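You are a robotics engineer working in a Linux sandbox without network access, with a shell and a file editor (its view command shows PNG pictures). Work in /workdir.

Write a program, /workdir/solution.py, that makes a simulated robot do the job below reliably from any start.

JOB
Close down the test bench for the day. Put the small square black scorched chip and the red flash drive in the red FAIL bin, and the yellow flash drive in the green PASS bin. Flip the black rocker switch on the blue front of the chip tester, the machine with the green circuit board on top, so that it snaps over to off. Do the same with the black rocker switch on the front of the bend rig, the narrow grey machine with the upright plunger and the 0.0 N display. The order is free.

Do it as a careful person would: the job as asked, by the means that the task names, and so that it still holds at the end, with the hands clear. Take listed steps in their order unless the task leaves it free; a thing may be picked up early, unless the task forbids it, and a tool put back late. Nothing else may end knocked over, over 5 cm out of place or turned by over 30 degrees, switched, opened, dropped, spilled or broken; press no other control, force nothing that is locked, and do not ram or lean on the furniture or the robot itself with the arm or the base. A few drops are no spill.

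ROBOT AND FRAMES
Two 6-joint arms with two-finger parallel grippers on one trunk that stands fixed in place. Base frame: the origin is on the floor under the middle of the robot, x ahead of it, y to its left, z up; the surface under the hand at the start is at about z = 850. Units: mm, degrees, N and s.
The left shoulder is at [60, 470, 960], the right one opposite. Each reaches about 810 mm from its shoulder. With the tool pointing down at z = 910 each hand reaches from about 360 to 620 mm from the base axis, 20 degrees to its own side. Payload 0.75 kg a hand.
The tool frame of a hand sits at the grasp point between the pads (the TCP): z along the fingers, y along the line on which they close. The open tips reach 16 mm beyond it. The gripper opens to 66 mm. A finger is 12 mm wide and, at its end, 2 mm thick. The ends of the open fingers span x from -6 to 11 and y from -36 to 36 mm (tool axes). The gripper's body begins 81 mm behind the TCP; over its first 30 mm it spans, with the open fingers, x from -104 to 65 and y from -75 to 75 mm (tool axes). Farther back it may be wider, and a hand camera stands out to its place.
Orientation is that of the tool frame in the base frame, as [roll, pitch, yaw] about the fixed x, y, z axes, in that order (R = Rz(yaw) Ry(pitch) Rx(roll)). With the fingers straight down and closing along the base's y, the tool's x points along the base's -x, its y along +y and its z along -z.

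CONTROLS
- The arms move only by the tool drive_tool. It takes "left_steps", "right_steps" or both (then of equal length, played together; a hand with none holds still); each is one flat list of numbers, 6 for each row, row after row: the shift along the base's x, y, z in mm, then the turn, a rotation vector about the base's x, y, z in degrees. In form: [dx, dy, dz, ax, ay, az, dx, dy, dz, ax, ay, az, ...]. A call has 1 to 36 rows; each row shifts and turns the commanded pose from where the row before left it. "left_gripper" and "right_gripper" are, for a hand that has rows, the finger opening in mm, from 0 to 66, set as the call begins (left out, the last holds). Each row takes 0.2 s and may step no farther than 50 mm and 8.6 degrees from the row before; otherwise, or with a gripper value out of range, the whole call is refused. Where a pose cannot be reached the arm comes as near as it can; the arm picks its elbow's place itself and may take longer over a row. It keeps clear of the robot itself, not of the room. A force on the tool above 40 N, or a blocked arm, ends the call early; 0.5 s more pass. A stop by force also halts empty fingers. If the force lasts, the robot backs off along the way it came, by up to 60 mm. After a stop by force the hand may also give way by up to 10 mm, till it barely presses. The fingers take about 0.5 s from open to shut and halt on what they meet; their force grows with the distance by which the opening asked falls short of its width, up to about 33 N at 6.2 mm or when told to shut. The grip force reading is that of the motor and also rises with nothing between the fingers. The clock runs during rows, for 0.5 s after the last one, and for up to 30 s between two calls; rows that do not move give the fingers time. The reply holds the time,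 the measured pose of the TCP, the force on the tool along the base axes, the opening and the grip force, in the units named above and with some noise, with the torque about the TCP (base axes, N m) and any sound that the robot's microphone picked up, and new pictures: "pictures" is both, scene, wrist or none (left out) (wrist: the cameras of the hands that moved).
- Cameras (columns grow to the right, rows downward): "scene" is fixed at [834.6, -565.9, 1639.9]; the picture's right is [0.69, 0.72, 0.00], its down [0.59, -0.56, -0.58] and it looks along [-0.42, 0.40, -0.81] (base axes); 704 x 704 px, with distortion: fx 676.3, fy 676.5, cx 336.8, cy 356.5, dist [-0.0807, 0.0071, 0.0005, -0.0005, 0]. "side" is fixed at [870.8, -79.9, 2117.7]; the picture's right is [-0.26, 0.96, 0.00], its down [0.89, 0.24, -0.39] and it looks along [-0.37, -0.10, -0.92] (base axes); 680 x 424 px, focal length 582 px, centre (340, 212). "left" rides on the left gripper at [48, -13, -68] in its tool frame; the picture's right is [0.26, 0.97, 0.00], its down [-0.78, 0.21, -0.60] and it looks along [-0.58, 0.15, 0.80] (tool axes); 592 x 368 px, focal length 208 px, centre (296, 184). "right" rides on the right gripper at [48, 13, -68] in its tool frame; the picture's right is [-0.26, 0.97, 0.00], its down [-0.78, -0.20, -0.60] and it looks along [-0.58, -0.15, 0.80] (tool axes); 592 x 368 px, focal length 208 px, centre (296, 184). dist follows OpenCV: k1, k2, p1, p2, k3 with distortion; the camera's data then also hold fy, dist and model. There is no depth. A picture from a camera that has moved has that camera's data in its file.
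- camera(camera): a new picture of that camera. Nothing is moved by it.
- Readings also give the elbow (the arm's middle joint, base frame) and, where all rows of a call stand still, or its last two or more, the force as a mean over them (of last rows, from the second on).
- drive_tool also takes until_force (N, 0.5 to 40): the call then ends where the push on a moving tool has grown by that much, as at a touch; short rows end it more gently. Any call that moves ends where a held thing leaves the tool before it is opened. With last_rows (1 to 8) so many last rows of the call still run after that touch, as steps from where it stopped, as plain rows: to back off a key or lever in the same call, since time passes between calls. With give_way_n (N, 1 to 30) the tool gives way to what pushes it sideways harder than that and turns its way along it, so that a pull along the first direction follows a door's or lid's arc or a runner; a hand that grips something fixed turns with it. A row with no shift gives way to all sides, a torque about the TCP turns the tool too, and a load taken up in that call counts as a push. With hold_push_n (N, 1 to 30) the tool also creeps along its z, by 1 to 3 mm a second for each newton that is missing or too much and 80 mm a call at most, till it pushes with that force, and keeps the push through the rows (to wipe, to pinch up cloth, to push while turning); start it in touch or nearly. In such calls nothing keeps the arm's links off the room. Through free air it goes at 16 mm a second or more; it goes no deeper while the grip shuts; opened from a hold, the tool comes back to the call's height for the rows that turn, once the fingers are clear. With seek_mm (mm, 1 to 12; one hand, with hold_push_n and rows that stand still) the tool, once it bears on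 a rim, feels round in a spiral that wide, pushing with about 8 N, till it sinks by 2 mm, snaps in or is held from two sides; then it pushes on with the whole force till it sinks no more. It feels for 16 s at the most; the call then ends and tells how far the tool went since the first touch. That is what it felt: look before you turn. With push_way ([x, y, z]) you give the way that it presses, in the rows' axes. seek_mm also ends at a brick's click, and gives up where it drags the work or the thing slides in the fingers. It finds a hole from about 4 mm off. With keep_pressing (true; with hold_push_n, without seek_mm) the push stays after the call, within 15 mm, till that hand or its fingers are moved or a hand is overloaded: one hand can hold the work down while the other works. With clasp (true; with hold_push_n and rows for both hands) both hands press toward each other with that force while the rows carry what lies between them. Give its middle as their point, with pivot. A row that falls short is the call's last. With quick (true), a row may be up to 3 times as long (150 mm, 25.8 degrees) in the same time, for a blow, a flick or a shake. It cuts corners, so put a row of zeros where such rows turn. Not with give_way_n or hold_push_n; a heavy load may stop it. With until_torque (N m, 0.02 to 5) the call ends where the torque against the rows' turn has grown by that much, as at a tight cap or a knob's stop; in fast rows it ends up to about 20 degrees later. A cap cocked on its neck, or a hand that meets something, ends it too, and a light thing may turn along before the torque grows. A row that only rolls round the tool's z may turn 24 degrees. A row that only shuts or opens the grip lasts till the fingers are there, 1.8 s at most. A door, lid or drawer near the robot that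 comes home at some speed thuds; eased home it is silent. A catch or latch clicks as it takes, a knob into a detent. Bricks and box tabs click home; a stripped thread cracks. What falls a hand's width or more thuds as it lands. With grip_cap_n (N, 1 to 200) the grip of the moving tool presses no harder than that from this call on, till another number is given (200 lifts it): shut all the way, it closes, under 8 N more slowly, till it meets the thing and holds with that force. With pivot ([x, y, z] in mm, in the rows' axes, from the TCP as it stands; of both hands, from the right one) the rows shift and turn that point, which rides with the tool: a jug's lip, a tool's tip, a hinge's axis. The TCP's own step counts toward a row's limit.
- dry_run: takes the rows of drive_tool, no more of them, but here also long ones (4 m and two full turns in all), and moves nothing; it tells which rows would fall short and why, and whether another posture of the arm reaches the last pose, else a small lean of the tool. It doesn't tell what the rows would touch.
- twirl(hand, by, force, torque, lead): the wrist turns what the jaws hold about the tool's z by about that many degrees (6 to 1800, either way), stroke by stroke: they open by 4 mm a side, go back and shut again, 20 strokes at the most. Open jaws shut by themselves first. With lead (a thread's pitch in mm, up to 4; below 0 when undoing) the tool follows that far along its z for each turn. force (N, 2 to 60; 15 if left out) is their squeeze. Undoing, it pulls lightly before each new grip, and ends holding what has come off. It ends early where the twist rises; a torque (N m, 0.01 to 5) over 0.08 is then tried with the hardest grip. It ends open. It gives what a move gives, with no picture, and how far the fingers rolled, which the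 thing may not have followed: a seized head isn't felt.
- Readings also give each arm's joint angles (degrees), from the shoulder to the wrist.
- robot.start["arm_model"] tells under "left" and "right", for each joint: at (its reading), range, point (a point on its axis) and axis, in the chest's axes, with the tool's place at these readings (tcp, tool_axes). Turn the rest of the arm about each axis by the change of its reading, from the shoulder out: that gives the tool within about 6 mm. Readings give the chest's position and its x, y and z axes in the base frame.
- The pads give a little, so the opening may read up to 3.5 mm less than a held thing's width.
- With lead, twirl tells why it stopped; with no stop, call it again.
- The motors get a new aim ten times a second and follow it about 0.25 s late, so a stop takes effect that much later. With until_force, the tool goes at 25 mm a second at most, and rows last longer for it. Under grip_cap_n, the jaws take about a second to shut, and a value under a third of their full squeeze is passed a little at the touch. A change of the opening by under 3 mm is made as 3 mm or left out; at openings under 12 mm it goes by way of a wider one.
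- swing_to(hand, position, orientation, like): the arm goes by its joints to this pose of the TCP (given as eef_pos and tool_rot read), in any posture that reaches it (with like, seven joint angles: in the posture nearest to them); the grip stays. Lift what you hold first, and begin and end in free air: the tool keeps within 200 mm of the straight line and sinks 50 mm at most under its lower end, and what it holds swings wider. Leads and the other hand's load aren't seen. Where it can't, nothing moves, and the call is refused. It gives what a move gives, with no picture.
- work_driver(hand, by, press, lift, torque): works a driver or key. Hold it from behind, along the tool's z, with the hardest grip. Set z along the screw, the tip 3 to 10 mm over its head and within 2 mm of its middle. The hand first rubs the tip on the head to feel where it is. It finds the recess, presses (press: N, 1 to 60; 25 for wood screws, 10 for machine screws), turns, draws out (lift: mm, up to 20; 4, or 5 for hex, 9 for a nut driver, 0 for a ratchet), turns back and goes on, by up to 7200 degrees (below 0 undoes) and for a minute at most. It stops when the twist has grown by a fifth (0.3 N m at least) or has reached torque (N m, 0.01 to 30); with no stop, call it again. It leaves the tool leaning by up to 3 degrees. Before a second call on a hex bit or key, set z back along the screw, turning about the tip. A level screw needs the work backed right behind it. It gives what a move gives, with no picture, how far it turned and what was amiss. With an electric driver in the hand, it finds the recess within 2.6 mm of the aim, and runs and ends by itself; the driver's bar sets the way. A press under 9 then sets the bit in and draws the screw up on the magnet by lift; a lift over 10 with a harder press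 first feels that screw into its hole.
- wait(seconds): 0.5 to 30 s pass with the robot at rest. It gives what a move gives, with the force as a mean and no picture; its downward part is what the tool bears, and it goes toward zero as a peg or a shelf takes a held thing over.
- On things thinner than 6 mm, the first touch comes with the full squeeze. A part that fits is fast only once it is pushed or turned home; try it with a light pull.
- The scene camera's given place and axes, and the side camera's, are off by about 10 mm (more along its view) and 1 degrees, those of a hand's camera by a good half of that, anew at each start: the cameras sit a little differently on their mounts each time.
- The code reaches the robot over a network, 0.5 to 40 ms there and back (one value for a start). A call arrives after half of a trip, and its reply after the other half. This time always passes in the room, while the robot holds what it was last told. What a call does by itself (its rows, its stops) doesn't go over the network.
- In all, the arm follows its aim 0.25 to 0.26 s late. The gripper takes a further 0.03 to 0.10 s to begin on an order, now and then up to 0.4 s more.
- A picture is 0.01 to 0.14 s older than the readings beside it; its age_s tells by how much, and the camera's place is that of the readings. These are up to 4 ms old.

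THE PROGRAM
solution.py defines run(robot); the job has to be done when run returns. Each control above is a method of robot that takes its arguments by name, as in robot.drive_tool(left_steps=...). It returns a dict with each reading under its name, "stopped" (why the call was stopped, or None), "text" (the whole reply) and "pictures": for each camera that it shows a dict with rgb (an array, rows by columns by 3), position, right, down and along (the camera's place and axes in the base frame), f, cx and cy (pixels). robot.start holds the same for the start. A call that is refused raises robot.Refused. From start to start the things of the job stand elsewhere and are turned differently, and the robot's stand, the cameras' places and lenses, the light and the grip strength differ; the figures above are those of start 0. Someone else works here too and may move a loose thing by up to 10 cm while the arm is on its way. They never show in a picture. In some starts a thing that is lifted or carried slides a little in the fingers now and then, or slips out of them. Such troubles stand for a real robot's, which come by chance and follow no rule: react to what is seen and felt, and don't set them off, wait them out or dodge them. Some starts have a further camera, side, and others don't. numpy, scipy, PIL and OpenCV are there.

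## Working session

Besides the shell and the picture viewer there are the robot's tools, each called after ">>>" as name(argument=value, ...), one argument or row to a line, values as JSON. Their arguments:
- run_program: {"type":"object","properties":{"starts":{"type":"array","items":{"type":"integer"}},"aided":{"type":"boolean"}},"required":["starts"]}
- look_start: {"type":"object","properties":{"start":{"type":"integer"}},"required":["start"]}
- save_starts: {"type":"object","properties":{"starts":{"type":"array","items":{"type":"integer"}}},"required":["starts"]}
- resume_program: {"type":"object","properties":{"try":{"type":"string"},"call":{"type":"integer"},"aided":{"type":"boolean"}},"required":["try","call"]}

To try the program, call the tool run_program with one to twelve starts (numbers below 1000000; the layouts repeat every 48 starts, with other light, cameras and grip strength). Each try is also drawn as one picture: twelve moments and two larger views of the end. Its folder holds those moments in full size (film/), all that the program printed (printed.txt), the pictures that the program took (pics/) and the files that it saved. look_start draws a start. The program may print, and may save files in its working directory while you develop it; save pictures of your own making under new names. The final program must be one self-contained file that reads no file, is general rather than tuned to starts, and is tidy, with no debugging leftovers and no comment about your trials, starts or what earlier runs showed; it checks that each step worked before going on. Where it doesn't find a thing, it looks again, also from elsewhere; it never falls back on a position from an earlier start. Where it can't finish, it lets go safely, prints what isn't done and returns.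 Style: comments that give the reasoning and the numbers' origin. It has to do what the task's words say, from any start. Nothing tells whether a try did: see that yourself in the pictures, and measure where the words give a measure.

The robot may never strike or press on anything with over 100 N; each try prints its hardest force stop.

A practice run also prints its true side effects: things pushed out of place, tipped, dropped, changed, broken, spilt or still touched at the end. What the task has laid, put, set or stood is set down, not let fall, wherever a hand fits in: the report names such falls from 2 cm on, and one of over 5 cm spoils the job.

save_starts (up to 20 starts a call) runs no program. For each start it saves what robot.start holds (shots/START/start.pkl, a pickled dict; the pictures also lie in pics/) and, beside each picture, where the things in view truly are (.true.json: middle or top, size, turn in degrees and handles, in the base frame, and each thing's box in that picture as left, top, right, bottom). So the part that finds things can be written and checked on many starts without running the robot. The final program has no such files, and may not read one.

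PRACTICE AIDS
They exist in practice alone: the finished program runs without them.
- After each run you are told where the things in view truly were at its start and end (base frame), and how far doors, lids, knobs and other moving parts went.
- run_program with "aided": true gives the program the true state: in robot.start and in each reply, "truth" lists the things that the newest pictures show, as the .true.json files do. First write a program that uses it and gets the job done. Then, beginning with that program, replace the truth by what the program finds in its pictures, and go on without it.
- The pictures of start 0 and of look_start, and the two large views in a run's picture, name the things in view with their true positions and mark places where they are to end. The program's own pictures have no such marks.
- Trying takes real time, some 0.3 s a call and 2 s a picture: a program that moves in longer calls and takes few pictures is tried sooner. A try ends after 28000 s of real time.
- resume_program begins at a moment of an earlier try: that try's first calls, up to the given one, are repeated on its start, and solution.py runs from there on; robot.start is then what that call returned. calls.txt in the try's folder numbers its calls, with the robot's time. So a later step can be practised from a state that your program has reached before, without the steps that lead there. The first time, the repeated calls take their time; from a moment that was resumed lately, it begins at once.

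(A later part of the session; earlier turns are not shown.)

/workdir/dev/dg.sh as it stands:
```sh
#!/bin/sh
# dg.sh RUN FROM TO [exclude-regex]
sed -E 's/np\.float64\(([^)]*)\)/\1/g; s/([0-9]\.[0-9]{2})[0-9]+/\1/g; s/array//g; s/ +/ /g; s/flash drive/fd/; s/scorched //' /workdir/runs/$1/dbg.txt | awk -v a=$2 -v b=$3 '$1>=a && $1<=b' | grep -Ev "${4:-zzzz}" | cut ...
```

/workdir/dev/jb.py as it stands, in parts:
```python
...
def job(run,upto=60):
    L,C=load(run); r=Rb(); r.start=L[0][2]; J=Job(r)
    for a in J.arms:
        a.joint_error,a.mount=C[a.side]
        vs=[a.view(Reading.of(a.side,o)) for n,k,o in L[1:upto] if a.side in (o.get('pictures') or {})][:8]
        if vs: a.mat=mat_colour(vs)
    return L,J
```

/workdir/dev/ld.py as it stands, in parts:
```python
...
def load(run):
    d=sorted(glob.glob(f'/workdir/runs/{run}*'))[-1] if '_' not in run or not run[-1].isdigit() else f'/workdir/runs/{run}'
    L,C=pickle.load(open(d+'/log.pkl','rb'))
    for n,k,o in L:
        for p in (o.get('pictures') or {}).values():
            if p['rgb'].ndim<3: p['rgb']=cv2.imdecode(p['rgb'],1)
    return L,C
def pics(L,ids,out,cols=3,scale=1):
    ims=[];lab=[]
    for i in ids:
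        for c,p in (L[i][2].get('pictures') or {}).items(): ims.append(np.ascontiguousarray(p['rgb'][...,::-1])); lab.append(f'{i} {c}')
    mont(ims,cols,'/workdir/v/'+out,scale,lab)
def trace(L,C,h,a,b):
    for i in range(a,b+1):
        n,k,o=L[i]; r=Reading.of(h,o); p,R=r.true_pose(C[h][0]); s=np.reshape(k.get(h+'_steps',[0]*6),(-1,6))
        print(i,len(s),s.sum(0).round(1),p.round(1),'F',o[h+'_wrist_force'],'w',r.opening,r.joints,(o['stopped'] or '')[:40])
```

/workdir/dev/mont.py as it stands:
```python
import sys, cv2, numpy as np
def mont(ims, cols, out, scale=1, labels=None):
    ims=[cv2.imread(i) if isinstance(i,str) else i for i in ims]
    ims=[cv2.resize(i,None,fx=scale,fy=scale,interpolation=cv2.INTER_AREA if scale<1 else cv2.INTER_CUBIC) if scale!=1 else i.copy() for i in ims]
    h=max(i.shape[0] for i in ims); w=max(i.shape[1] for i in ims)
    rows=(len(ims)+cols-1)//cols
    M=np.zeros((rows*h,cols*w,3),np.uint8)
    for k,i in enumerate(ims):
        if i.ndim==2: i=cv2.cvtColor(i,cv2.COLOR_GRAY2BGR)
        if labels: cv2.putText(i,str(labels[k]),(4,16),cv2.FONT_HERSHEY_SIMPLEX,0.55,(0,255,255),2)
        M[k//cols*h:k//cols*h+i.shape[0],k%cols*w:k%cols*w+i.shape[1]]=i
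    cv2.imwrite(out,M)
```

```bash
cd /workdir && cat parts/p3a_see.py parts/p4_arm.py
```

```text
# ---------------------------------------------------------------- finding loose things

@dataclass(frozen=True)
class Kind:
    """A box-shaped thing, and the nested rectangles that it shows from above.

    A zone is (length, width, colour class, least share of that class), from the inside out;
    a minus before the class means anything else. Sizes are measured in unwarped pictures.
    """
    name: str
    size: tuple  # length, width, height
    step: float  # cell size that still resolves the zones
    zones: tuple
    overturned: tuple = ()  # other sets of zones, for how it may lie after a fall


def drive_kind(colour):
    """A pale label on a coloured body with plain back and sides; the size leaves out the plug."""
    around = (61, 35, "-" + colour, 0.45)
    return Kind(colour + " flash drive", (46, 19, 9), 1.5,
                ((33, 12, "pale", 0.3), (45, 19, colour, 0.25), around),
                tuple(((44, width, colour, 0.4), around) for width in (17, 8)))


def bin_kind(name, colour):
    return Kind(name, (160, 110, 50), 5.0,
                ((160, 110, colour, 0.45), (188, 138, "-" + colour, 0.6)))


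# A fallen chip may show its plain green underside, or lie among the small chips of a test board.
UNDERSIDE = ((26, 26, "leaf", 0.45), (42, 42, "-leaf", 0.4))
CHIP = Kind("scorched chip", (27, 27, 3), 2.5, ((25, 25, "black", 0.4), (47, 47, "ground", 0.65)),
            (UNDERSIDE, ((24, 24, "black", 0.4), (36, 36, "-black", 0.4))))
RED_DRIVE, YELLOW_DRIVE = drive_kind("red"), drive_kind("yellow")
FAIL_BIN, PASS_BIN = bin_kind("FAIL bin", "red"), bin_kind("PASS bin", "leaf")
BINS = (FAIL_BIN, PASS_BIN)
LABEL_ON_RED = ((33, 12, "pale", 0.3), (47, 27, "red", 0.5))  # the red drive in the red bin
BIN_FLOOR = BENCH + 3.0
# A whole thing scores 0.7 to 0.9, and what looks most like one (the end of a black handle) up to
# 0.65. Less will do to know a thing again near its last place, or to be worth a closer look.
CERTAIN, SURE, PLAUSIBLE = 0.68, 0.6, 0.42
MAT_COLOUR = np.array([60.0, 115.0, 98.0], np.float32)  # the bench mat under white light
WORK_AREA = (np.array([170.0, -850.0]), np.array([820.0, 850.0]))  # all that the arms can reach


@dataclass
class Found:
    kind: Kind
    place: np.ndarray  # middle of its footprint, x and y
    yaw: float  # direction of its length
    score: float  # 1 for a whole, sharp outline
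    floor: float = BENCH
    view: View = None
    within: Kind = None  # the bin that the same picture shows it in
    face_down: bool = False


def mat_colour(views):
    """The mat fills much of every wide picture, so it serves as the white balance."""
    samples = [view.sample(view.rgb, level_grid(*WORK_AREA, 8.0, BENCH)) for view in views]
    colours = np.vstack([colours[shown] for colours, shown in samples])
    r, g, b = colours.T
    teal = colours[(g > 1.25 * r) & (b > 0.7 * g) & (b < 1.12 * g) & (g > 30)]
    return np.median(teal, axis=0) if len(teal) > 50 else MAT_COLOUR


def surroundings(image):
    """Median, over a patch far larger than the chip, of an image that runs from 0 to 1."""
    small = (np.clip(cv2.resize(image, None, fx=0.25, fy=0.25), 0, 1) * 255).astype(np.uint8)
    return cv2.resize(cv2.medianBlur(small, 41), image.shape[::-1]) / 255


def colour_classes(rgb, mat):
    """Maps from 0 to 1 of how well each pixel fits each colour class."""
    gain = MAT_COLOUR / mat
    # Glare greys the mat, which is no colour cast: take over only part of the red ratio.
    gain[0] = np.sqrt(gain[0] * gain[1] * gain[1] / gain[2])
    r, g, b = (blur(rgb, 0.6) * gain).transpose(2, 0, 1)
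    bright = np.maximum(np.maximum(r, g), b) + 8  # 8 levels keep noise down in the dark
    vivid = (bright - 8 - np.minimum(np.minimum(r, g), b)) / bright
    green = (g - r) / bright
    blueness = (b - r) / np.maximum(g - r, 4)  # 0.7 on the mat, whatever the glare
    lit = np.maximum(surroundings(bright / 400) * 400, MAT_COLOUR[1])
    classes = {
        "red": ramp((r - g) / bright, 0.12, 0.32) * ramp((g - b) / bright, 0.25, 0.12),
        "yellow": ramp((g - b) / bright, 0.15, 0.38) * ramp(r / (g + 1), 0.75, 0.95),
        "leaf": ramp(green, 0.04, 0.12) * ramp(blueness, 0.58, 0.33),
        "mat": ramp(green, 0.08, 0.2) * ramp(np.abs(blueness - 0.7), 0.35, 0.2),
        "pale": ramp(vivid, 0.38, 0.2) * ramp(bright, 90, 130),
        # In glare the chip is as bright as the mat, but it stays the duller of the two.
        "black": ramp(vivid / (surroundings(vivid) + 0.02), 0.8, 0.45)
        * ramp(bright / lit, 1.5, 1.1),
    }
    ground = np.max([classes[colour] for colour in ("mat", "red", "leaf")], axis=0)
    return classes | {"ground": ground * (1 - classes["black"])}


def box_kernel(length, width, yaw, step, size):
    """Soft-edged mask of a turned rectangle, on a square grid of `size` cells."""
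    x, y = np.meshgrid(*[(np.arange(size) - size // 2) * step] * 2, indexing="ij")
    c, s = np.cos(np.radians(yaw)), np.sin(np.radians(yaw))
    outside = np.maximum(np.abs(c * x + s * y) - length / 2, np.abs(c * y - s * x) - width / 2)
    return ramp(outside, step / 2, -step / 2)


def evidence(view, kind, colour, grid):
    """One colour class over a grid on the floor, for a thing this high; a half where unseen."""
    layers = []
    # Unwarped at the level of its foot, a bin smears away from the camera, and at the level of
    # its rim toward it; what both have in common is its exact footprint.
    for height in [kind.size[2]] + [0] * (kind in BINS):
        points = grid + height * UP
        layer, shown = view.sample(view.classes[colour.lstrip("-")], points)
        layers.append(np.where(shown & (view.grain(points) < 2.3 * kind.step), layer, 0.5))
    layer = np.min(layers, axis=0).astype(np.float32)
    return 1 - layer if colour.startswith("-") else layer


def search_box(view, kind, zones, low, high, floor, step, yaws, avoid=()):
    """Best place and yaw of a thing. All zones must fit, so their scores multiply."""
    rim = int(np.hypot(*zones[-1][:2]) / 2 / step) + 1
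    grid = level_grid(low - rim * step, high + (rim + 1) * step, step, floor)
    maps = [evidence(view, kind, zone[2], grid) for zone in zones]
    places = grid[rim:-rim, rim:-rim, :2]
    allowed = np.ones(places.shape[:2], np.float32)
    for place in avoid:
        allowed *= np.linalg.norm(places - place, axis=2) > kind.size[0]
    best = None
    for yaw in yaws:
        score, inner = allowed, 0
        for (length, width, _, least), layer in zip(zones, maps):
            box = box_kernel(length, width, yaw, step, 2 * rim + 1)
            share = cv2.matchTemplate(layer, (box - inner) / np.sum(box - inner), cv2.TM_CCORR)
            score, inner = score * ramp(share, least, 1), box
        cell = np.unravel_index(score.argmax(), score.shape)
        fit = float(score[cell]) ** (1 / len(zones))
        if best is None or fit > best.score:
            best = Found(kind, places[cell], yaw, fit, floor, view)
    return best


def find_thing(view, kind, near=None, radius=0.0, floor=BENCH, zones=None, avoid=()):
    """The best fit for a thing in one view, within `radius` of `near` or anywhere in reach."""
    low, high = WORK_AREA if near is None else (near - radius, near + radius)
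    zones, step = zones or kind.zones, kind.step
    yaws = np.arange(0, 90 if kind is CHIP else 180, 10.0)
    coarse = search_box(view, kind, zones, low, high, floor, step, yaws, avoid)
    if coarse.score == 0:
        return coarse
    return search_box(view, kind, zones, coarse.place - 1.5 * step, coarse.place + 1.5 * step,
                      floor, step / 5, coarse.yaw + np.arange(-9, 9.1, 1.0))


def in_frame_of(thing, points):
    """Level coordinates of points along and across a thing."""
    return (points[..., :2] - thing.place) @ rot_z(thing.yaw)[:2, :2]


def beyond_outline(thing, points):
    """How far points lie outside a thing's footprint; below zero inside it."""
    return np.max(np.abs(in_frame_of(thing, points)) - np.array(thing.kind.size[:2]) / 2, axis=-1)


def bin_is_there(view, box):
    """Whether the part of a bin that a close view shows is where it was measured before."""
    grid = level_grid(box.place - 130, box.place + 130, 3.0, BENCH)
    colour, beyond = evidence(view, box.kind, box.kind.zones[0][2], grid), beyond_outline(box, grid)
    seen = colour != 0.5
    inside, outside = colour[seen & (beyond < -8)], colour[seen & (beyond > 8) & (beyond < 25)]
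    return len(inside) > 60 and inside.mean() > 0.65 and np.sum(outside) < 20 + 0.15 * len(outside)


def shows_floor(view, box, place):
    """Whether a place lies in a bin, and the line of sight to it passes inside the rim."""
    sight = view.camera[0] - np.r_[place, BIN_FLOOR]
    at_rim = place + sight[:2] * min((BENCH + box.kind.size[2] - BIN_FLOOR) / sight[2], 1)
    return beyond_outline(box, place) < -5 and beyond_outline(box, at_rim) < 0


def mat_share(view, points, unseen=1.0):
    """Share of some points on the bench that is bare mat."""
    mat, shown = view.sample(view.classes["mat"], points.reshape(1, -1, 3))
    return np.mean(np.where(shown, mat, unseen))


# ---------------------------------------------------------------- moving an arm

STILL = np.zeros(6)  # a row that only lets time pass


def rows_between(a, b, pace):
    """Equal rows from one pose to another, none longer than `pace` mm or 8 degrees."""
    step = np.r_[b[0] - a[0], turn_between(a[1], b[1])]
    n = int(max(np.linalg.norm(step[:3]) / pace, np.linalg.norm(step[3:]) / 8)) + 1
    return [step / n] * n


class Setback(Exception):
    """A step did not work out. The hand draws back, and the job goes on from a fresh look."""


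@contextmanager
def attempt(*other_troubles):
    """Run a step that may not work out: a setback is told, and does not end the job."""
    try:
        yield
    except (Setback, *other_troubles) as trouble:
        print(f"Setback: {trouble}.")


class Arm:
    """One arm, steered by its true pose: the reading, corrected by the calibration.

    The soft joints rest up to 2 cm off their command, so every move is given as a step from
    where the hand is, and is followed by corrections where the place matters.
    """

    def __init__(self, robot, side):
        self.robot, self.side = robot, side
        self.reply, self.reading = robot.start, Reading.of(side, robot.start)
        (p, R), camera = self.reading.pose, given_camera(self.reading.picture)
        self.mount = R.T @ (camera[0] - p), R.T @ camera[1]
        self.joint_error = np.zeros(6)
        self.calibrated = False
        self.mat = None  # the bench mat's colour in this hand's camera
        self.panels = {}  # the machines' fronts as this arm has measured them
        self.grip = OPEN
        self.load, self.grasp = None, None  # what it holds, and the plan by which it took that
        self.ground = 0.0  # how much higher than expected the fingers last met the bench
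        self.clicked, self.hardest = False, 0.0  # what a push has sounded and felt like

    @property
    def pose(self):
        return self.reading.true_pose(self.joint_error)

    def drive(self, rows, grip=None, **options):
        """Play rows; tells why they were stopped, or None."""
        if grip is not None or self.reply.get("stopped"):  # a stop also halts the fingers
            self.grip = self.grip if grip is None else float(grip)
            options[self.side + "_gripper"] = self.grip
        for first in range(0, len(rows), 36):
            options[self.side + "_steps"] = np.ravel(rows[first:first + 36]).astype(float).tolist()
            self.reply = self.robot.drive_tool(**options)
            self.reading = Reading.of(self.side, self.reply)
            self.clicked |= "click" in str(self.reply.get("heard"))
            if self.reply["stopped"]:
                force = re.search(r"at (\d+) N", self.reply["stopped"])
                self.hardest = max(self.hardest, float(force[1]) if force else 0)
                break
        return self.reply["stopped"]

    def follow(self, path, pace=35.0, **options):
        """Go through a list of poses on straight lines, `pace` mm a row."""
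        rows = [row for a, b in zip([self.pose] + path, path) for row in rows_between(a, b, pace)]
        return self.drive(rows + [STILL], **options)

    def sweep(self, goal):
        """A straight line to `goal` on which the hand turns as the joints would turn it, so the
        wrist never takes the short way through its end stop."""
        start, end = self.reading.joints + self.joint_error, inverse(self.side, goal)
        here = self.pose[0]
        n = int(np.abs(end - start).max() / 20) + 1
        return [(here + s * (goal[0] - here), forward(self.side, start + s * (end - start))[1])
                for s in np.arange(1, n) / n] + [goal]

    def miss(self, goal):
        """How far off the hand is, in mm or degrees, whichever is more."""
        p, R = self.pose
        return max(np.linalg.norm(goal[0] - p), np.linalg.norm(turn_between(R, goal[1])))

    def settle(self, goal, within, tries=3):
        for _ in range(tries):
            if self.miss(goal) > within:
                self.follow([goal], pace=10)

    def land(self, goal, touch):
        """Go down to `goal`, with `touch` on till the hand bears; tells how high it ended.

        Going down freely, friction reads as up to 8 N and may hold the hand 2 cm behind its
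        command. So a touch is more force with some trailing, or much trailing near the goal.
        Near its shoulder the arm is as stiff as 4 N a mm, and takes shorter steps.
        """
        step = np.interp(np.hypot(*(goal[0] - SHOULDER[self.side])[:2]), (300, 500), (1.5, 3))
        stopped = self.follow([goal], pace=5)
        trailing = max(self.pose[0][2] - goal[0][2], 0)
        for _ in range(16):
            height = self.pose[0][2] - goal[0][2]
            pushed = self.reply[self.side + "_wrist_force"][2] > 11
            bears = trailing > (1 if pushed else 18 + 2 * max(height, 0))
            if stopped or bears or height < 3 and not touch:
                break
            stopped = self.drive([[0, 0, -step, 0, 0, 0], STILL])
            trailing = max(trailing + step - height + self.pose[0][2] - goal[0][2], 0)
        return self.pose[0][2] - goal[0][2]

        """Move the fingers; a stop by force halts them, so they may need telling again."""
        for _ in range(3):
            if not self.drive([STILL] * 4, grip=opening):
                break

    def look(self):
        """A picture from the hand at rest. It is older than its reading, so wait a row first."""
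        self.drive([STILL], pictures="wrist")
        return self.view(self.reading)

    def view(self, reading):
        return hand_view(reading, self.joint_error, self.mount, self.mat, self.load)
```

```bash
cd /workdir && cat parts/p5_plan.py
```

```text
# ---------------------------------------------------------------- choosing poses

TRAVEL_LEVEL = BENCH + 80.0  # the bins' rims, the 2 cm that an arm may sag, and 1 cm to spare
ENOUGH_ROOM = 6.0  # about twice what the calibrated hand is off


def lines(*corners):
    """Points at most 1 cm apart along a chain of corners, so that no bin wall fits between."""
    corners = np.array(corners, float)
    return np.vstack([np.linspace(a, b, int(np.linalg.norm(b - a) / 10) + 2)
                      for a, b in zip(corners, corners[1:])])


def rectangle(x0, x1, y, z):
    return lines((x0, -y, z), (x1, -y, z), (x1, y, z), (x0, y, z), (x0, -y, z))


FINGER = np.vstack([lines((-27, 6, -49), (-3, 1, 16), (8, 1, 16), (29, 6, -49)),
                    lines((-24, 30, -55), (-22, 35, -42), (-17, 23, -31), (-3, 3, 16),
                          (8, 3, 16), (17, 23, -31), (22, 35, -42), (24, 30, -55))])
# Within the given outline of the body: the finger rails, the block on the outer side, the hand
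# camera on its stalk on the inner side, and the back of the wrist.
BODY = np.vstack([rectangle(-35, 35, 75, -81), rectangle(-104, 65, 23, -81),
                  rectangle(-104, 65, 23, -135), rectangle(40, 56, 24, -62),
                  rectangle(40, 65, 24, -75), rectangle(-30, 30, 30, -HAND - 30)])


def within_reach(side, pose):
    """Whether the joints get there with room to correct, and with the wrist clearly bent.

    A straight wrist lines up both roll joints, and the hand then strays from its path.
    """
    if not 200 < stretch(side, pose) < STRETCHED - 6:
        return False
    q = inverse(side, pose)
    return q[1] < 68 and 15 < q[4] < 120 and abs(q[5]) < 150


def raised(side, pose, height):
    """A pose lifted by `height`, mostly back along the fingers, which keeps their aim in view,
    and drawn in as far as it takes not to stretch the arm more."""
    fingers = pose[1][:, 2]
    inward = -rot_z(bearing(pose[0] - HAND * fingers - SHOULDER[side]))[:, 0]
    p = pose[0] + height * (0.3 * UP + 0.7 * fingers / min(fingers[2], -0.5))
    for _ in range(60):
        if stretch(side, (p, pose[1])) <= max(stretch(side, pose), STRETCHED - 20):
            break
        p = p + 2 * inward
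    return p, pose[1]


def between(a, b, share):
    """A pose on the straight line between two with the same orientation."""
    return a[0] + share * (b[0] - a[0]), a[1]


NO_LOAD = np.zeros((0, 3))


def half_size(kind):
    """Half the length and width of a thing; a drive's plug may be at either end."""
    return np.array(kind.size[:2]) / 2 + [12 * (kind in (RED_DRIVE, YELLOW_DRIVE)), 0]


@dataclass
class Room:
    """What a hand has to keep off: loose things, the machines' fronts and the bench."""
    things: list
    panels: list
    litter: float = 8.0  # tweezers and boards lie about, up to this high

    def clearance(self, pose, opening, load=NO_LOAD):
        """Least distance from the hand, and the points `load` that it holds, to any of them."""
        cloud = np.vstack([BODY, *on_fingers(FINGER, opening), load]) @ pose[1].T + pose[0]
        gaps = [cloud[:len(BODY), 2] - BENCH - self.litter]
        for thing in self.things:
            aside = np.max(np.abs(in_frame_of(thing, cloud)) - half_size(thing.kind), axis=1)
            if thing.kind in BINS:
                aside = np.abs(aside + 1.5) - 1.5  # hollow, with 3 mm walls
            above = cloud[:, 2] - thing.floor - thing.kind.size[2]
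            # What lies in a bin may be touched, if the alternative is to graze the bin's wall.
            gaps.append(np.hypot(np.maximum(aside, 0), np.maximum(above, 0))
                        + 10 * (thing.floor == BIN_FLOOR))
        for panel in self.panels:
            # The tester's dial stands out by 22 mm; all that is higher is set back.
            ahead = (panel.place - cloud) @ rot_z(panel.yaw)[:, 0]
            gaps.append(ahead - np.where(cloud[:, 2] < BENCH + 90, 22, 0))
        return min(gap.min() for gap in gaps)


@dataclass
class Plan:
    """A pose down at the work, and the one at travel level from which it is reached."""
    cost: float
    pose: tuple
    above: tuple
    opening: float

    def gap(self, room, load=NO_LOAD):
        """The tightest place on the way down; one that is too tight ends the search."""
        gap = np.inf
        for share in (0, 0.25, 0.5, 0.75):
            if gap > ENOUGH_ROOM / 2:
                pose = between(self.pose, self.above, share)
                gap = min(gap, room.clearance(pose, self.opening, load))
        return gap


def best_plan(side, room, hands, spots, load=NO_LOAD):
    """The cheapest pair of a hand (cost, orientation, opening) and a spot (cost, x, y, z) that
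    fits, with the fingertips over the spot and the lowest point at its height; or None.

    A stretched arm is hard to steer, and a tight fit leaves nothing for errors: both cost extra.
    """
    spots, choices = np.array(spots), []
    for cost, R, opening in hands:
        fingers = on_fingers(FINGER, opening).reshape(-1, 3)
        # A leaning finger stands on one corner of its end, and that is where it grips.
        tips = R @ (TIP + [4 * np.clip(-4 * R[2, 0], -1, 1), 0, 0])
        places = spots[:, 1:] - [tips[0], tips[1], np.min(np.vstack([fingers, load]) @ R[2])]
        far = np.linalg.norm(places - HAND * R[:, 2] - SHOULDER[side], axis=1)
        costs = cost + spots[:, 0] + 0.8 * np.maximum(far - 565, 0)
        choices += [(c, p, R, opening) for c, p, d in zip(costs, places, far) if d < STRETCHED - 6]
    best = None
    for cost, p, R, opening in sorted(choices, key=lambda choice: choice[0])[:4000]:
        if best and cost >= best.cost:
            break
        if room.clearance((p, R), opening, load) < ENOUGH_ROOM or not within_reach(side, (p, R)):
            continue
        low = p[2] + np.min(np.vstack([TIP, load]) @ R[2])
        plan = Plan(cost, (p, R), raised(side, (p, R), TRAVEL_LEVEL - low), opening)
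        gap = plan.gap(room, load)
        plan.cost += 4 * max(18 - gap, 0) + abs(inverse(side, plan.pose)[5]) / 12
        if gap > ENOUGH_ROOM and within_reach(side, plan.above):
            best = plan if best is None or plan.cost < best.cost else best
    return best


def clutter(thing, yaw, opening):
    """Share of the bench beside a thing, where the fingertips come down, that is not bare."""
    if thing.view is None or thing.floor != BENCH:
        return 0.0
    strip = level_grid((-9, thing.kind.size[1] / 2 + 5), (9.1, opening / 2 + 8), 2.0, 0.0)
    strips = np.array([strip, strip * [1, -1, 1]]) @ rot_z(yaw).T
    return 1 - mat_share(thing.view, strips + np.r_[thing.place, BENCH])


def plan_grasp(side, room, thing, leans=range(-30, 51, 5), skews=(0, -12, 12, -24, 24)):
    """Pinch a thing across its width, with both fingertips down on what it lies on.

    The hand may lean about the line on which the fingers close. Last resorts for reach and room
    are to meet the thing askew, which the fingers straighten out, and, for the thicker drives,
    to lean a little sideways.
    """
    hands = []
    turns = range(0, 360, 90 if thing.kind is CHIP else 180)
    sideways = (0,) if thing.kind is CHIP else (0, -7, 7)
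    for quarter, skew, spare in product(turns, skews, (24, 12)):
        yaw, opening = thing.yaw + quarter + skew, thing.kind.size[1] + spare + abs(skew) / 3
        cost = 2 * abs(skew) + 2 * (24 - spare) + 150 * clutter(thing, yaw, opening)
        for lean, roll in product(leans, sideways):
            R = turn(roll * rot_z(yaw)[:, 0]) @ tool_turn(yaw, lean)
            hands.append((cost + lean ** 2 / 30 + 3 * abs(roll), R, opening))
    return best_plan(side, room, hands, [(0, *thing.place, thing.floor)])


def ways_out(room, thing):
    """Shifts that give a thing more room, the best first: in a bin to its middle, and on the
    bench over bare mat, away from the other things and rather toward the robot."""
    for other in room.things:
        if other.kind in BINS and beyond_outline(other, thing.place) < 0:
            return [other.place + x * rot_z(other.yaw)[:2, 0] - thing.place for x in (0, 25, -25)]
    outline = rectangle(*half_size(thing.kind)[[0, 0, 1]] * [-1, 1, 1], 0) @ rot_z(thing.yaw).T
    choices = []
    for way, length in product(range(0, 360, 30), (35, 60)):
        shift = length * rot_z(way)[:2, 0]
        path = [outline + np.r_[thing.place + share * shift, BENCH] for share in (0, 0.3, 0.6, 1)]
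        gaps = [min([beyond_outline(other, points).min() for other in room.things], default=40)
                for points in path]
        if min(gaps[1:]) >= min(gaps[0], 3) and mat_share(thing.view, path[-1]) > 0.7:
            choices.append((max(40 - gaps[-1], 0) + shift[0] / 6 + length / 5, *shift))
    return [np.array(choice[1:]) for choice in sorted(choices)[:4]]


def plan_slide(side, room, thing, shift):
    """Stand the shut fingertips on a thing, with room for them before and after the shift.

    The hand leans the way it is going, off the wall that the thing lies at. The pose is 1 cm
    high, as a drive may stand on its side; the rest is felt.
    """
    way, shoulder = bearing(shift), bearing(thing.place - SHOULDER[side][:2])
    hands = [(lean + abs(off) / 10, tool_turn(shoulder + yaw, -lean, way + off), 0) for
             yaw, lean, off in product(range(-90, 91, 15), (0, 8, 16, 24), (0, -45, 45))]
    spots = [(2 * ahead, *(thing.place + ahead * rot_z(way)[:2, 0]),
              thing.floor + thing.kind.size[2] + 10 * (thing.kind is not CHIP)) for ahead in (0, 6)]
    after = [replace(other, place=other.place - shift) for other in room.things]
    return best_plan(side, Room(room.things + after, room.panels), hands, spots)


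@dataclass
class Load:
    """A thing in the hand: its outline, and the way that was up, both in the tool frame."""
    kind: Kind
    outline: np.ndarray
    up: np.ndarray
    width: float

    @classmethod
    def of(cls, thing, pose):
        x, y = half_size(thing.kind)
        flat = rectangle(-x, x, y, 0) @ rot_z(bearing(pose[1][:, 1]) + 90).T
        outline = (flat + np.r_[thing.place, thing.floor] - pose[0]) @ pose[1]
        return cls(thing.kind, outline, UP @ pose[1], thing.kind.size[1])

    def lying(self, pose, floor):
        """Where the thing is to be expected when it is let go at this pose."""
        middle = pose[0] + pose[1] @ (self.outline.min(0) + self.outline.max(0)) / 2
        return Found(self.kind, middle[:2], bearing(pose[1][:, 1]) + 90, 0.0, floor)


def plan_release(side, room, spots, load):
    """Set a load down, about level, on one of the spots, with room to open the fingers.

    It is let go 3 mm short: rubber fingertips that bear on a light bin drag it as they open.
    """
    toward = bearing(np.array(spots[0][1:]) - SHOULDER[side])
    hands = []
    for yaw, lean, roll in product(range(-90, 91, 15), range(0, 46, 5), (0, -15, 15)):
        R = turn(roll * rot_z(toward + yaw)[:, 0]) @ tool_turn(toward + yaw, lean)
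        tilt = np.degrees(np.arccos(min(R[2] @ load.up, 1)))
        if tilt < 32:
            hands.append((lean / 3 + tilt ** 2 / 15, R, load.width + 9))
    return best_plan(side, room, hands, np.add(spots, [0, 0, 0, 3]), load.outline)


def plan_topple(side, room, places, load):
    """Hold the chip 10 degrees past upright (at 6 it topples onto its other face), as low over
    one of the places as the hand camera allows, so that it does not tumble on."""
    toward = bearing(places[0] - SHOULDER[side][:2])
    turns = [tool_turn(toward + yaw, lean)
             for yaw, lean in product(range(-135, 136, 15), range(60, 69))]
    hands = [(0, R, load.width + 15) for R in turns if R[2] @ load.up < np.cos(np.radians(100))]
    spots = [(6 * height + np.linalg.norm(place - places[0]) / 10, *place, BENCH + height)
             for place, height in product(places, range(2, 17, 2))]
    return best_plan(side, room, hands, spots, load.outline)


def spots_in(box, kind, origin):
    """Places in a bin for a thing that comes from `origin`, the middle preferred. The chip leaves
    that free for the drive and, being held by its thin edges only, takes the shortest way."""
    middle, spots = 36 if kind is CHIP else 0, []
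    for x, y in product(range(-60, 61, 12), (0, -14, 14, -28, 28)):
        place = box.place + rot_z(box.yaw)[:2, :2] @ [x, y]
        cost = abs(abs(x) - middle) / (1 if abs(x) < middle else 6) + abs(y) / 3
        if kind is CHIP:
            way = np.linspace(place, origin, int(np.linalg.norm(origin - place)) + 2)
            cost += max(np.sum(beyond_outline(box, way) < 0) - 40, 0) / 2
        spots.append((cost, *place, BIN_FLOOR))
    return sorted(spots)


def viewpoint(side, room, target, height=300.0, yaw=0.0, lean=0.0, toward=0.0, aim=17.0, aside=0.0):
    """A pose whose camera is `height` over the bench and looks at `target`; or None.

    As the camera sees them, the fingertips lie 28 degrees off the tool's z; `aim` is that angle
    for the target, and `aside` puts it to one side. Yaw and the way of the lean count from the
    arm's own direction. For far targets the hand stays back and leans out more.
    """
    way = bearing(target - SHOULDER[side])
    for more in range(0, 61, 5):
        R = rot_z(way) @ rot_y(-more) @ tool_turn(yaw, lean, toward)
        ray = R @ turn([aside, 0, 0]) @ rot_y(-aim)[:, 2]
        if ray[2] < -0.25:
            pose = target + ray * (BENCH + height - target[2]) / ray[2] - R @ [48, 0, -68], R
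            if (within_reach(side, pose) and stretch(side, pose) < 570
                    and inverse(side, pose)[4] > 25 and room.clearance(pose, OPEN) > 30):
                return pose
    return None


NOSE = np.array([-3.0, 0.0, 16.0])  # the edge of the shut fingertips that leads in a push
PRESS_HEIGHT = 10.0  # above the pivot: the rocker's upper half, 15 mm high, is its off side
APPROACH = ((110, 60), (75, 35), (48, 16), (30, 5), (18, 0))  # the nose's way in: back, and up


@dataclass
class Press:
    """How the hand stands to a rocker: its greatest lean, and its turn off the arm's line."""
    side: str
    lean: float
    swing: float
    cost: float = 0.0

    def way(self, panel):
        return rot_z(bearing(panel.place - SHOULDER[self.side]) + self.swing)[:, 0]

    def nose(self, panel, back, up):
        """At the very end of its reach, the arm aims 5 mm toward the rocker's nearer edge."""
        away, along = panel.place - SHOULDER[self.side], rot_z(panel.yaw)[:, 1]
        aside = np.interp(np.hypot(*away[:2]), (785, 800), (0, 5)) * np.sign(away @ along)
        return panel.place - aside * along - back * self.way(panel) + (PRESS_HEIGHT + up) * UP

    def pose(self, panel, back, up):
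        """The hand is as level as a clearly bent wrist allows, so it lies flatter as the arm
        reaches out. Near full stretch, the shoulder's stop at 70 degrees leaves less bend."""
        nose = self.nose(panel, back, up)
        bend = np.interp(np.hypot(*(nose - SHOULDER[self.side])[:2]), (760, 785, 803), (24, 15, 7))
        for lean in np.arange(self.lean, 20, -0.5):
            R = tool_turn(bearing(self.way(panel)), lean)
            if inverse(self.side, (nose - R @ NOSE, R))[4] >= bend:
                break
        return nose - R @ NOSE, R


def plan_press(side, things, panel):
    """The way to a rocker that keeps the hand camera, which hangs underneath, off the bins."""
    plans = []
    for lean, swing in product((74, 55, 51, 48, 45), (0, -10, 10, -20, 20)):
        plan = Press(side, lean, swing)
        poses = [plan.pose(panel, *stage) for stage in APPROACH + ((3, 0),)]
        gap = min(Room(things, []).clearance(pose, 0) for pose in poses)
        plan.cost = (abs(swing) / 2 + (74 - lean) / 10 + 4 * max(15 - gap, 0)
                     + np.interp(stretch(side, poses[-1]), (560, 602, 606, 700), (0, 20, 99, 999)))
        plans.append(plan)
    return min(plans, key=lambda plan: plan.cost)
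```

```bash
cd /workdir && grep -l "has changed" runs/*/printed.txt; cat runs/026_start35/printed.txt | head -40; sh dev/dg.sh 026_start35 55 110 | cut -c1-200 | head -70; cat dev/jb.py dev/ld.py
```

```text
runs/022_start24/printed.txt
Setback: the scorched chip left the fingers.
Setback: the scorched chip is not where it was thought to be.
Setback: the scorched chip is not where it was thought to be.
Setback: the scorched chip is not where it was thought to be.
Setback: the scorched chip is not where it was thought to be.
Setback: the scorched chip is not where it was thought to be.
Setback: the scorched chip is not where it was thought to be.
Setback: the scorched chip is not to be seen.
Setback: the left hand had no room to take the scorched chip.
Setback: the left hand had no room to take the scorched chip.
Setback: the left hand had no room to take the scorched chip.
Setback: the left hand had no room to take the scorched chip.
Setback: the left hand had no room to take the scorched chip.
Setback: the left hand had no room to take the scorched chip.
Setback: the left hand had no room to take the scorched chip.
Setback: the left hand had no room to take the scorched chip.
Setback: the left hand had no room to take the scorched chip.
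Setback: the left hand had no room to take the scorched chip.
Setback: the left hand had no room to take the scorched chip.
Setback: the left hand had no room to take the scorched chip.
Setback: the left hand had no room to take the scorched chip.
Setback: the left hand had no room to take the scorched chip.
Setback: the left hand had no room to take the scorched chip.
Setback: the left hand had no room to take the scorched chip.
Not done: the scorched chip is not seen in the FAIL bin.
56 close 1 [ 0.8 -0.2] 0 0.83 [-1.1 0.8 -2. ]
58 close 0.45 [ 0.5 -0.5] 0 0.84 [ 0.6 -0.4 5.4]
60 close 0.18 [ 0.2 -0.3] -1 0.84 [ 0. -0. 0.3]
64 landed -3.90
65 close 0 [ 0.4 -0. ] -1 0.79 [ 0.3 1.1 -3.9]
66 width 25.8
68 release 33.60 [450.5 113.5 876.7] [-47.5 35.7 73.7 15.2 65.4 17.4]
69 !!! stopped in row 8 (left hand): the held thing left the tool; the commanded pose is now the measured one None
70 >>> Setback: the chip left the fingers.
72 see FAIL bin [421.5 102.5] 25 0.73 None
72 see chip [565. 23.7] 15 0.56 None
72 see red fd [480.9 241.5] 160 0.85 None
74 see chip [563.5 124.2] 51 0.54 None
74 see red fd [481.3 242.2] 159 0.78 None
74 >>> Setback: the chip is not where it was thought to be.
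77 see FAIL bin [414. 109.] 25 0.93 None
77 see PASS bin [326. 465.] 57 0.74 None
77 see yellow fd [325.7 465.7] 146 0.67 PASS bin
77 see FAIL bin [416.5 94.5] 25 0.95 None
77 see PASS bin [325.5 451.5] 57 0.62 None
77 see red fd [477.4 233.2] 158 0.77 None
77 see yellow fd [325.5 452. ] 146 0.75 PASS bin
77 locate chip [(([557. , 31.2]), 0.61), (([558.5, 113.7]), 0.51)]
77 choice left 127.62 (70.58, 208.53)
77 choice right 165.00 (118.66, 91.73)
79 see FAIL bin [421. 102.] 25 0.92 None
79 see red fd [480.2 241.1] 160 0.78 None
81 see chip [564.8 24. ] 11 0.57 None
83 see chip [563.8 124. ] 49 0.56 None
83 see red fd [481.1 241.1] 159 0.71 None
83 >>> Setback: the chip is not where it was thought to be.
86 see FAIL bin [413.5 109.5] 24 0.93 None
86 see PASS bin [326. 465.] 57 0.74 None
86 see yellow fd [325.8 465.5] 146 0.67 PASS bin
86 see FAIL bin [416. 95.] 25 0.96 None
86 see PASS bin [325.5 451.5] 57 0.62 None
86 see red fd [477.3 233.4] 158 0.77 None
86 see yellow fd [325.6 451.8] 146 0.75 PASS bin
86 locate chip [(([556.5, 126.7]), 0.52), (([558.5, 113.7]), 0.51)]
86 choice left 119.65 (70.57, 208.53)
88 see FAIL bin [420.5 102.5] 25 0.92 None
88 see red fd [480. 241.2] 159 0.79 None
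90 see chip [671.3 98.5] 6 0.52 None
90 see red fd [481.3 241.6] 159 0.79 None
92 see chip [563.8 124.5] 50 0.55 None
92 see red fd [481.6 242.2] 159 0.84 None
92 >>> Setback: the chip is not where it was thought to be.
95 see FAIL bin [414. 109.] 25 0.93 None
95 see PASS bin [326. 465.] 57 0.74 None
95 see yellow fd [325.6 465.6] 146 0.67 PASS bin
95 see FAIL bin [416.5 94.5] 25 0.95 None
95 see PASS bin [325.5 451.5] 57 0.61 None
95 see red fd [477.5 233.3] 158 0.77 None
95 see yellow fd [325.7 451.9] 146 0.75 PASS bin
103 locate chip [(([577. , 261.7]), 0.49), (([594.5, 137.2]), 0.45), (([598. , 149.7]), 0.43), (([598. , 147.2]), 0.43), (([580. , 252.7]), 0.44), (([598. , 147.2]), 0.44
103 choice left 57.87 (33.37, 208.53)
105 see FAIL bin [421. 102.] 25 0.92 None
105 see red fd [480.2 241.1] 159 0.79 None
107 see chip [581.3 256. ] 3 0.44 None
107 see red fd [482.1 242.7] 159 0.87 None
109 see chip [689.3 366.5] 34 0.47 None
109 >>> Setback: the chip is not where it was thought to be.
from ld import *
class Rb: pass
def job(run,upto=60):
    L,C=load(run); r=Rb(); r.start=L[0][2]; J=Job(r)
    for a in J.arms:
        a.joint_error,a.mount=C[a.side]
        vs=[a.view(Reading.of(a.side,o)) for n,k,o in L[1:upto] if a.side in (o.get('pictures') or {})][:8]
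        if vs: a.mat=mat_colour(vs)
    return L,J
import glob,pickle,json,time
exec(''.join(open(f).read() for f in sorted(glob.glob('/workdir/parts/p*.py'))))
from mont import mont
np.set_printoptions(precision=2,suppress=True,linewidth=200)
def nominal_mount(r):
    c=given_camera(r.picture); return r.pose[1].T@(c[0]-r.pose[0]),r.pose[1].T@c[1]
def dbg(*a): pass
def load(run):
    d=sorted(glob.glob(f'/workdir/runs/{run}*'))[-1] if '_' not in run or not run[-1].isdigit() else f'/workdir/runs/{run}'
    L,C=pickle.load(open(d+'/log.pkl','rb'))
    for n,k,o in L:
        for p in (o.get('pictures') or {}).values():
            if p['rgb'].ndim<3: p['rgb']=cv2.imdecode(p['rgb'],1)
    return L,C
def pics(L,ids,out,cols=3,scale=1):
    ims=[];lab=[]
    for i in ids:
        for c,p in (L[i][2].get('pictures') or {}).items(): ims.append(np.ascontiguousarray(p['rgb'][...,::-1])); lab.append(f'{i} {c}')
    mont(ims,cols,'/workdir/v/'+out,scale,lab)
def trace(L,C,h,a,b):
    for i in range(a,b+1):
        n,k,o=L[i]; r=Reading.of(h,o); p,R=r.true_pose(C[h][0]); s=np.reshape(k.get(h+'_steps',[0]*6),(-1,6))
        print(i,len(s),s.sum(0).round(1),p.round(1),'F',o[h+'_wrist_force'],'w',r.opening,r.joints,(o['stopped'] or '')[:40])
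```

```bash
cd /workdir/dev && cat > t_35.py <<'E'
from jb import *
L,J=job('026_start35')
pics(L,[65,72,74,83,76,77],'t35.png',3,1)
trace(L,load('026_start35')[1],'left',65,71)
E
PYTHONPATH=. python3 t_35.py; cat ../parts/p1_core.py | sed -n 1,232p
```

```text
"""Close down the test bench: sort a chip and two flash drives into bins, switch two machines off.

The arms' readings are some degrees off, so each arm first calibrates itself from a few pictures
of the bench and of its own fingers. After that, every thing is looked at again from close by,
right before the hand touches it, and again afterwards to check the result.
Units are mm, degrees and N. A pose is a pair (position, rotation matrix) in the base frame.
"""
import re
from contextlib import contextmanager
from dataclasses import dataclass, replace
from functools import cached_property
from itertools import combinations, product

import cv2
import numpy as np
from scipy.optimize import least_squares, minimize
from scipy.spatial.transform import Rotation

BENCH = 850.0  # height of the bench top, as given with the job
UP = np.array([0.0, 0.0, 1.0])


# ---------------------------------------------------------------- geometry

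def turn(vector):
    """Rotation matrix of a rotation vector in degrees."""
    return Rotation.from_rotvec(vector, degrees=True).as_matrix()


def turn_between(start, end):
    """Rotation vector, about the base axes, that takes one orientation to another."""
    return Rotation.from_matrix(end @ start.T).as_rotvec(degrees=True)


def rot_z(angle):
    c, s = np.cos(np.radians(angle)), np.sin(np.radians(angle))
    return np.array([[c, -s, 0], [s, c, 0], [0, 0, 1]])


def rot_y(angle):
    c, s = np.cos(np.radians(angle)), np.sin(np.radians(angle))
    return np.array([[c, 0, s], [0, 1, 0], [-s, 0, c]])


def bearing(vector):
    return np.degrees(np.arctan2(vector[1], vector[0]))


def tool_turn(yaw, lean=0.0, toward=None):
    """Fingers down, the camera looking out along `yaw`, the tips swung by `lean` to `toward`."""
    toward = yaw if toward is None else toward
    return rot_z(toward) @ rot_y(-lean) @ rot_z(yaw - toward) @ rot_y(180)


def given_camera(picture):
    """The camera pose that comes with a picture; its axes are rounded, so square them up."""
    u, _, v = np.linalg.svd(np.array([picture[k] for k in ("right", "down", "along")], float).T)
    return np.array(picture["position"], float), u @ v


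def pixels(points, camera, lens):
    """Array coordinates of points in a picture; what lies behind the lens lands far outside."""
    local = (points - camera[0]) @ camera[1]
    depth = np.maximum(local[..., 2], 1e-3)
    x, y = local[..., 0] / depth, local[..., 1] / depth
    if lens.get("dist") is not None:
        k1, k2, p1, p2, k3 = lens["dist"]
        r = np.minimum(x * x + y * y, 1.5)  # the polynomial folds back far outside the picture
        gain = 1 + r * (k1 + r * (k2 + r * k3))
        x, y = (x * gain + 2 * p1 * x * y + p2 * (r + 2 * x * x),
                y * gain + p1 * (r + 2 * y * y) + 2 * p2 * x * y)
    uv = np.stack([lens["f"] * x + lens["cx"], lens.get("fy", lens["f"]) * y + lens["cy"]], -1)
    return np.clip(uv - 0.5, -3e3, 3e3)


def lookup(image, uv):
    """Bilinear values at a 2-D array of array coordinates; zero outside the image."""
    return cv2.remap(image, uv.astype(np.float32), None, cv2.INTER_LINEAR)


def level_grid(low, high, step, z):
    """Points of a level rectangle: rows run along x, columns along y."""
    x, y = np.meshgrid(np.arange(low[0], high[0], step), np.arange(low[1], high[1], step),
                       indexing="ij")
    return np.dstack([x, y, np.full_like(x, z)])


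def ramp(value, low, high):
    return np.clip((value - low) / (high - low), 0, 1).astype(np.float32)


def blur(image, sigma):
    return cv2.GaussianBlur(image, (0, 0), sigma)


# ---------------------------------------------------------------- the arm's build

# Link lengths from robot.start["arm_model"]. Joints here: waist, shoulder, elbow, forearm roll,
# wrist pitch, wrist roll, all zero with the arm pointing straight up.
SHOULDER = {"left": np.array([60.0, 470.0, 960.0]), "right": np.array([60.0, -470.0, 960.0])}
JOINT_SIGN = {"left": np.array([-1, 1, 1, -1, 1, -1]), "right": np.ones(6)}
UPPER_ARM = np.array([59.55, 0.0, 300.0])
FOREARM = 300.0
HAND = 199.7
UPPER_LENGTH = np.linalg.norm(UPPER_ARM)
STRETCHED = UPPER_LENGTH + FOREARM  # shoulder to wrist with a straight elbow
OPEN = 66.0

# A finger in the tool frame, y counted outward from its pad, measured in the hand cameras'
# pictures. Its three straight outline edges (inner, tip, outer) each run with the finger on the
# same side; hull and root enclose all of it.
TIP = np.array([2.5, 0.0, 16.0])
FINGER_EDGES = np.array([[[-3.9, 0.45, 14.9], [-26.0, 6.4, -46.1]],
                         [[7.2, 0.35, 16.2], [-2.4, 0.25, 16.0]],
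                         [[15.8, 22.3, -31.1], [6.2, 2.45, 14.9]]])
FINGER_HULL = np.array([[-3, 0, 16], [8, 0, 16], [7, 3, 16], [-27, 5, -48], [27, 5, -49],
                        [17, 25, -31], [19, 33, -39], [20, 33, -47], [-22, 34, -44]])
FINGER_ROOT = np.array(list(product((-30, 25), (4, 27), (-50, -72))))


def forward(side, q):
    R = rot_z(q[0]) @ rot_y(q[1])
    elbow = SHOULDER[side] + R @ UPPER_ARM
    R = R @ rot_y(q[2])
    wrist = elbow + FOREARM * R[:, 2]
    R = R @ rot_z(q[3]) @ rot_y(q[4]) @ rot_z(q[5])
    return wrist + HAND * R[:, 2], R


def stretch(side, pose):
    """How far the wrist is from the shoulder."""
    return np.linalg.norm(pose[0] - HAND * pose[1][:, 2] - SHOULDER[side])


def inverse(side, pose):
    """Joints for a pose, elbow up and forearm not flipped; a straight arm where it is too far."""
    w = pose[0] - HAND * pose[1][:, 2] - SHOULDER[side]
    d = min(np.linalg.norm(w), STRETCHED - 1e-3)
    crank = np.degrees(np.arctan2(UPPER_ARM[0], UPPER_ARM[2]))
    lift = np.arccos((UPPER_LENGTH ** 2 + d * d - FOREARM ** 2) / (2 * UPPER_LENGTH * d))
    bend = np.arccos((d * d - UPPER_LENGTH ** 2 - FOREARM ** 2) / (2 * UPPER_LENGTH * FOREARM))
    waist = bearing(w)
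    shoulder = np.degrees(np.arctan2(np.hypot(w[0], w[1]), w[2]) - lift) - crank
    elbow = np.degrees(bend) + crank
    M = (rot_z(waist) @ rot_y(shoulder + elbow)).T @ pose[1]
    roll = (bearing(M[:, 2]) + 90) % 180 - 90
    M = rot_z(roll).T @ M
    pitch = np.degrees(np.arctan2(M[0, 2], M[2, 2]))
    return np.array([waist, shoulder, elbow, roll, pitch, bearing((rot_y(pitch).T @ M)[:, 0])])


def on_fingers(points, opening):
    """Points of one finger, placed on both fingers of a gripper with this opening."""
    points = points + [0, opening / 2, 0]
    return np.array([points * [1, -1, 1], points])


@dataclass
class Reading:
    """What one reply says about one arm."""
    side: str
    joints: np.ndarray
    pose: tuple
    opening: float
    picture: dict

    @classmethod
    def of(cls, side, reply):
        joints = np.delete(reply[side + "_joint angles"], 2) * JOINT_SIGN[side]  # third is a dummy
        R = Rotation.from_euler("xyz", reply[side + "_tool_rot"], degrees=True).as_matrix()
        return cls(side, joints, (np.array(reply[side + "_eef_pos"], float), R),
                   reply[side + "_grip_width"], (reply.get("pictures") or {}).get(side))

    def true_pose(self, joint_error):
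        """The read pose, which is finer than the read joints, moved by the joints' errors."""
        p0, R0 = forward(self.side, self.joints)
        p1, R1 = forward(self.side, self.joints + joint_error)
        return self.pose[0] + p1 - p0, R1 @ R0.T @ self.pose[1]


def mounted(tool, mount):
    """Pose of a camera that sits at `mount` in the frame of the tool."""
    return tool[0] + tool[1] @ mount[0], tool[1] @ mount[1]


def nudged(pose, change):
    return pose[0] + change[:3], turn(change[3:]) @ pose[1]


# ---------------------------------------------------------------- pictures

class View:
    """A picture, the pose of its camera, and which of its pixels the fingers leave free."""

    def __init__(self, picture, camera=None, free=None, mat=None, hand=None):
        self.lens, self.hand = picture, hand
        self.rgb = np.asarray(picture["rgb"], np.float32)
        self.camera = camera or given_camera(picture)
        self.free = np.ones(self.rgb.shape[:2], np.float32) if free is None else free
        self.mat = mat  # the colour of the bench mat in this camera, if it is known already

    @cached_property
    def shades(self):
        return shade(blur(self.rgb, 0.6))

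    @cached_property
    def classes(self):
        return colour_classes(self.rgb, mat_colour([self]) if self.mat is None else self.mat)

    def sample(self, image, points):
        """Values of `image` at a grid of points, and whether the picture shows each point."""
        uv = pixels(points, self.camera, self.lens)
        return lookup(image, uv), lookup(self.free, uv) > 0.99

    def grain(self, points):
        """Length on a level surface that one pixel covers there."""
        ray = points - self.camera[0]
        return (ray ** 2).sum(-1) / np.maximum(-ray[..., 2], 1) / self.lens["f"]


def hand_view(reading, joint_error, mount, mat=None, load=None):
    """View through a hand camera; the fingers, their load and four pixels round them are masked."""
    free = np.ones(reading.picture["rgb"].shape[:2], np.uint8)
    parts = [*on_fingers(FINGER_HULL, reading.opening), *on_fingers(FINGER_ROOT, reading.opening)]
    if load:
        parts.append(np.vstack([load.outline, load.outline + load.kind.size[2] * load.up]))
    for part in parts:
        outline = cv2.convexHull(pixels(part, mount, reading.picture).round().astype(np.int32))
        cv2.fillConvexPoly(free, outline, 0)
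        cv2.polylines(free, [outline], True, 0, 8)
    camera = mounted(reading.true_pose(joint_error), mount)
    return View(reading.picture, camera, free.astype(np.float32), mat, reading.side)Traceback (most recent call last):
  File "/workdir/dev/t_35.py", line 1, in <module>
    from jb import *
  File "/workdir/dev/jb.py", line 1, in <module>
    from ld import *
  File "/workdir/dev/ld.py", line 2, in <module>
    exec(''.join(open(f).read() for f in sorted(glob.glob('/workdir/parts/p*.py'))))
    ~~~~^^^^^^^^^^^^^^^^^^^^^^^^^^^^^^^^^^^^^^^^^^^^^^^^^^^^^^^^^^^^^^^^^^^^^^^^^^^^
  File "<string>", line 14, in <module>
ModuleNotFoundError: No module named 'cv2'
```

View /workdir/v/t35.png

```text
The path /workdir/v/t35.png does not exist. Please provide a valid path.
```

```bash
cd /workdir/dev && echo $PYTHONPATH; python3 t_35.py
```

```text
65 1 [0. 0. 0. 0. 0. 0.] [589.2 341.7 862.1] F [13.1, -3.3, 14.9] w 50.8 [-13.7  44.4  58.5  -1.3  76.8  -4.3] 
66 4 [0. 0. 0. 0. 0. 0.] [588.6 337.1 862.1] F [-17.4, 2.3, 6.4] w 25.8 [-14.1  44.4  58.5  -1.6  76.7  -4.9] 
67 7 [-0.   0.1 83.9  0.   0.   0. ] [586.5 340.  914.5] F [-9.0, 1.7, -8.6] w 25.8 [-13.9  44.4  48.4  -1.3  89.8  -5. ] 
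68 4 [ 1.1 -0.3 31.4  0.   0.   0. ] [589.6 339.8 957.8] F [-22.5, 5.3, -9.0] w 25.8 [-13.9  44.3  40.3  -1.3  96.8  -5. ] 
69 10 [-151.2 -230.6  -12.3   10.6  -11.   -61.9] [469.3 150.6 942.2] F [-7.7, 6.1, -3.3] w 0.0 [-42.   32.3  65.3   9.1  79.4  15.7] stopped in row 8 (left hand): the held t
70 3 [0. 0. 0. 0. 0. 0.] [469.3 150.5 942.2] F [-7.7, 5.6, -2.7] w 0.0 [-42.   32.3  65.3   9.1  79.4  15.7] 
71 6 [-53.2  41.5 144.3 -11.2   4.6  20.8] [ 421.   187.9 1075.2] F [1.2, -2.7, -7.4] w 65.8 [-38.5  17.5  62.9  -0.5  95.4  -0.8] 
```

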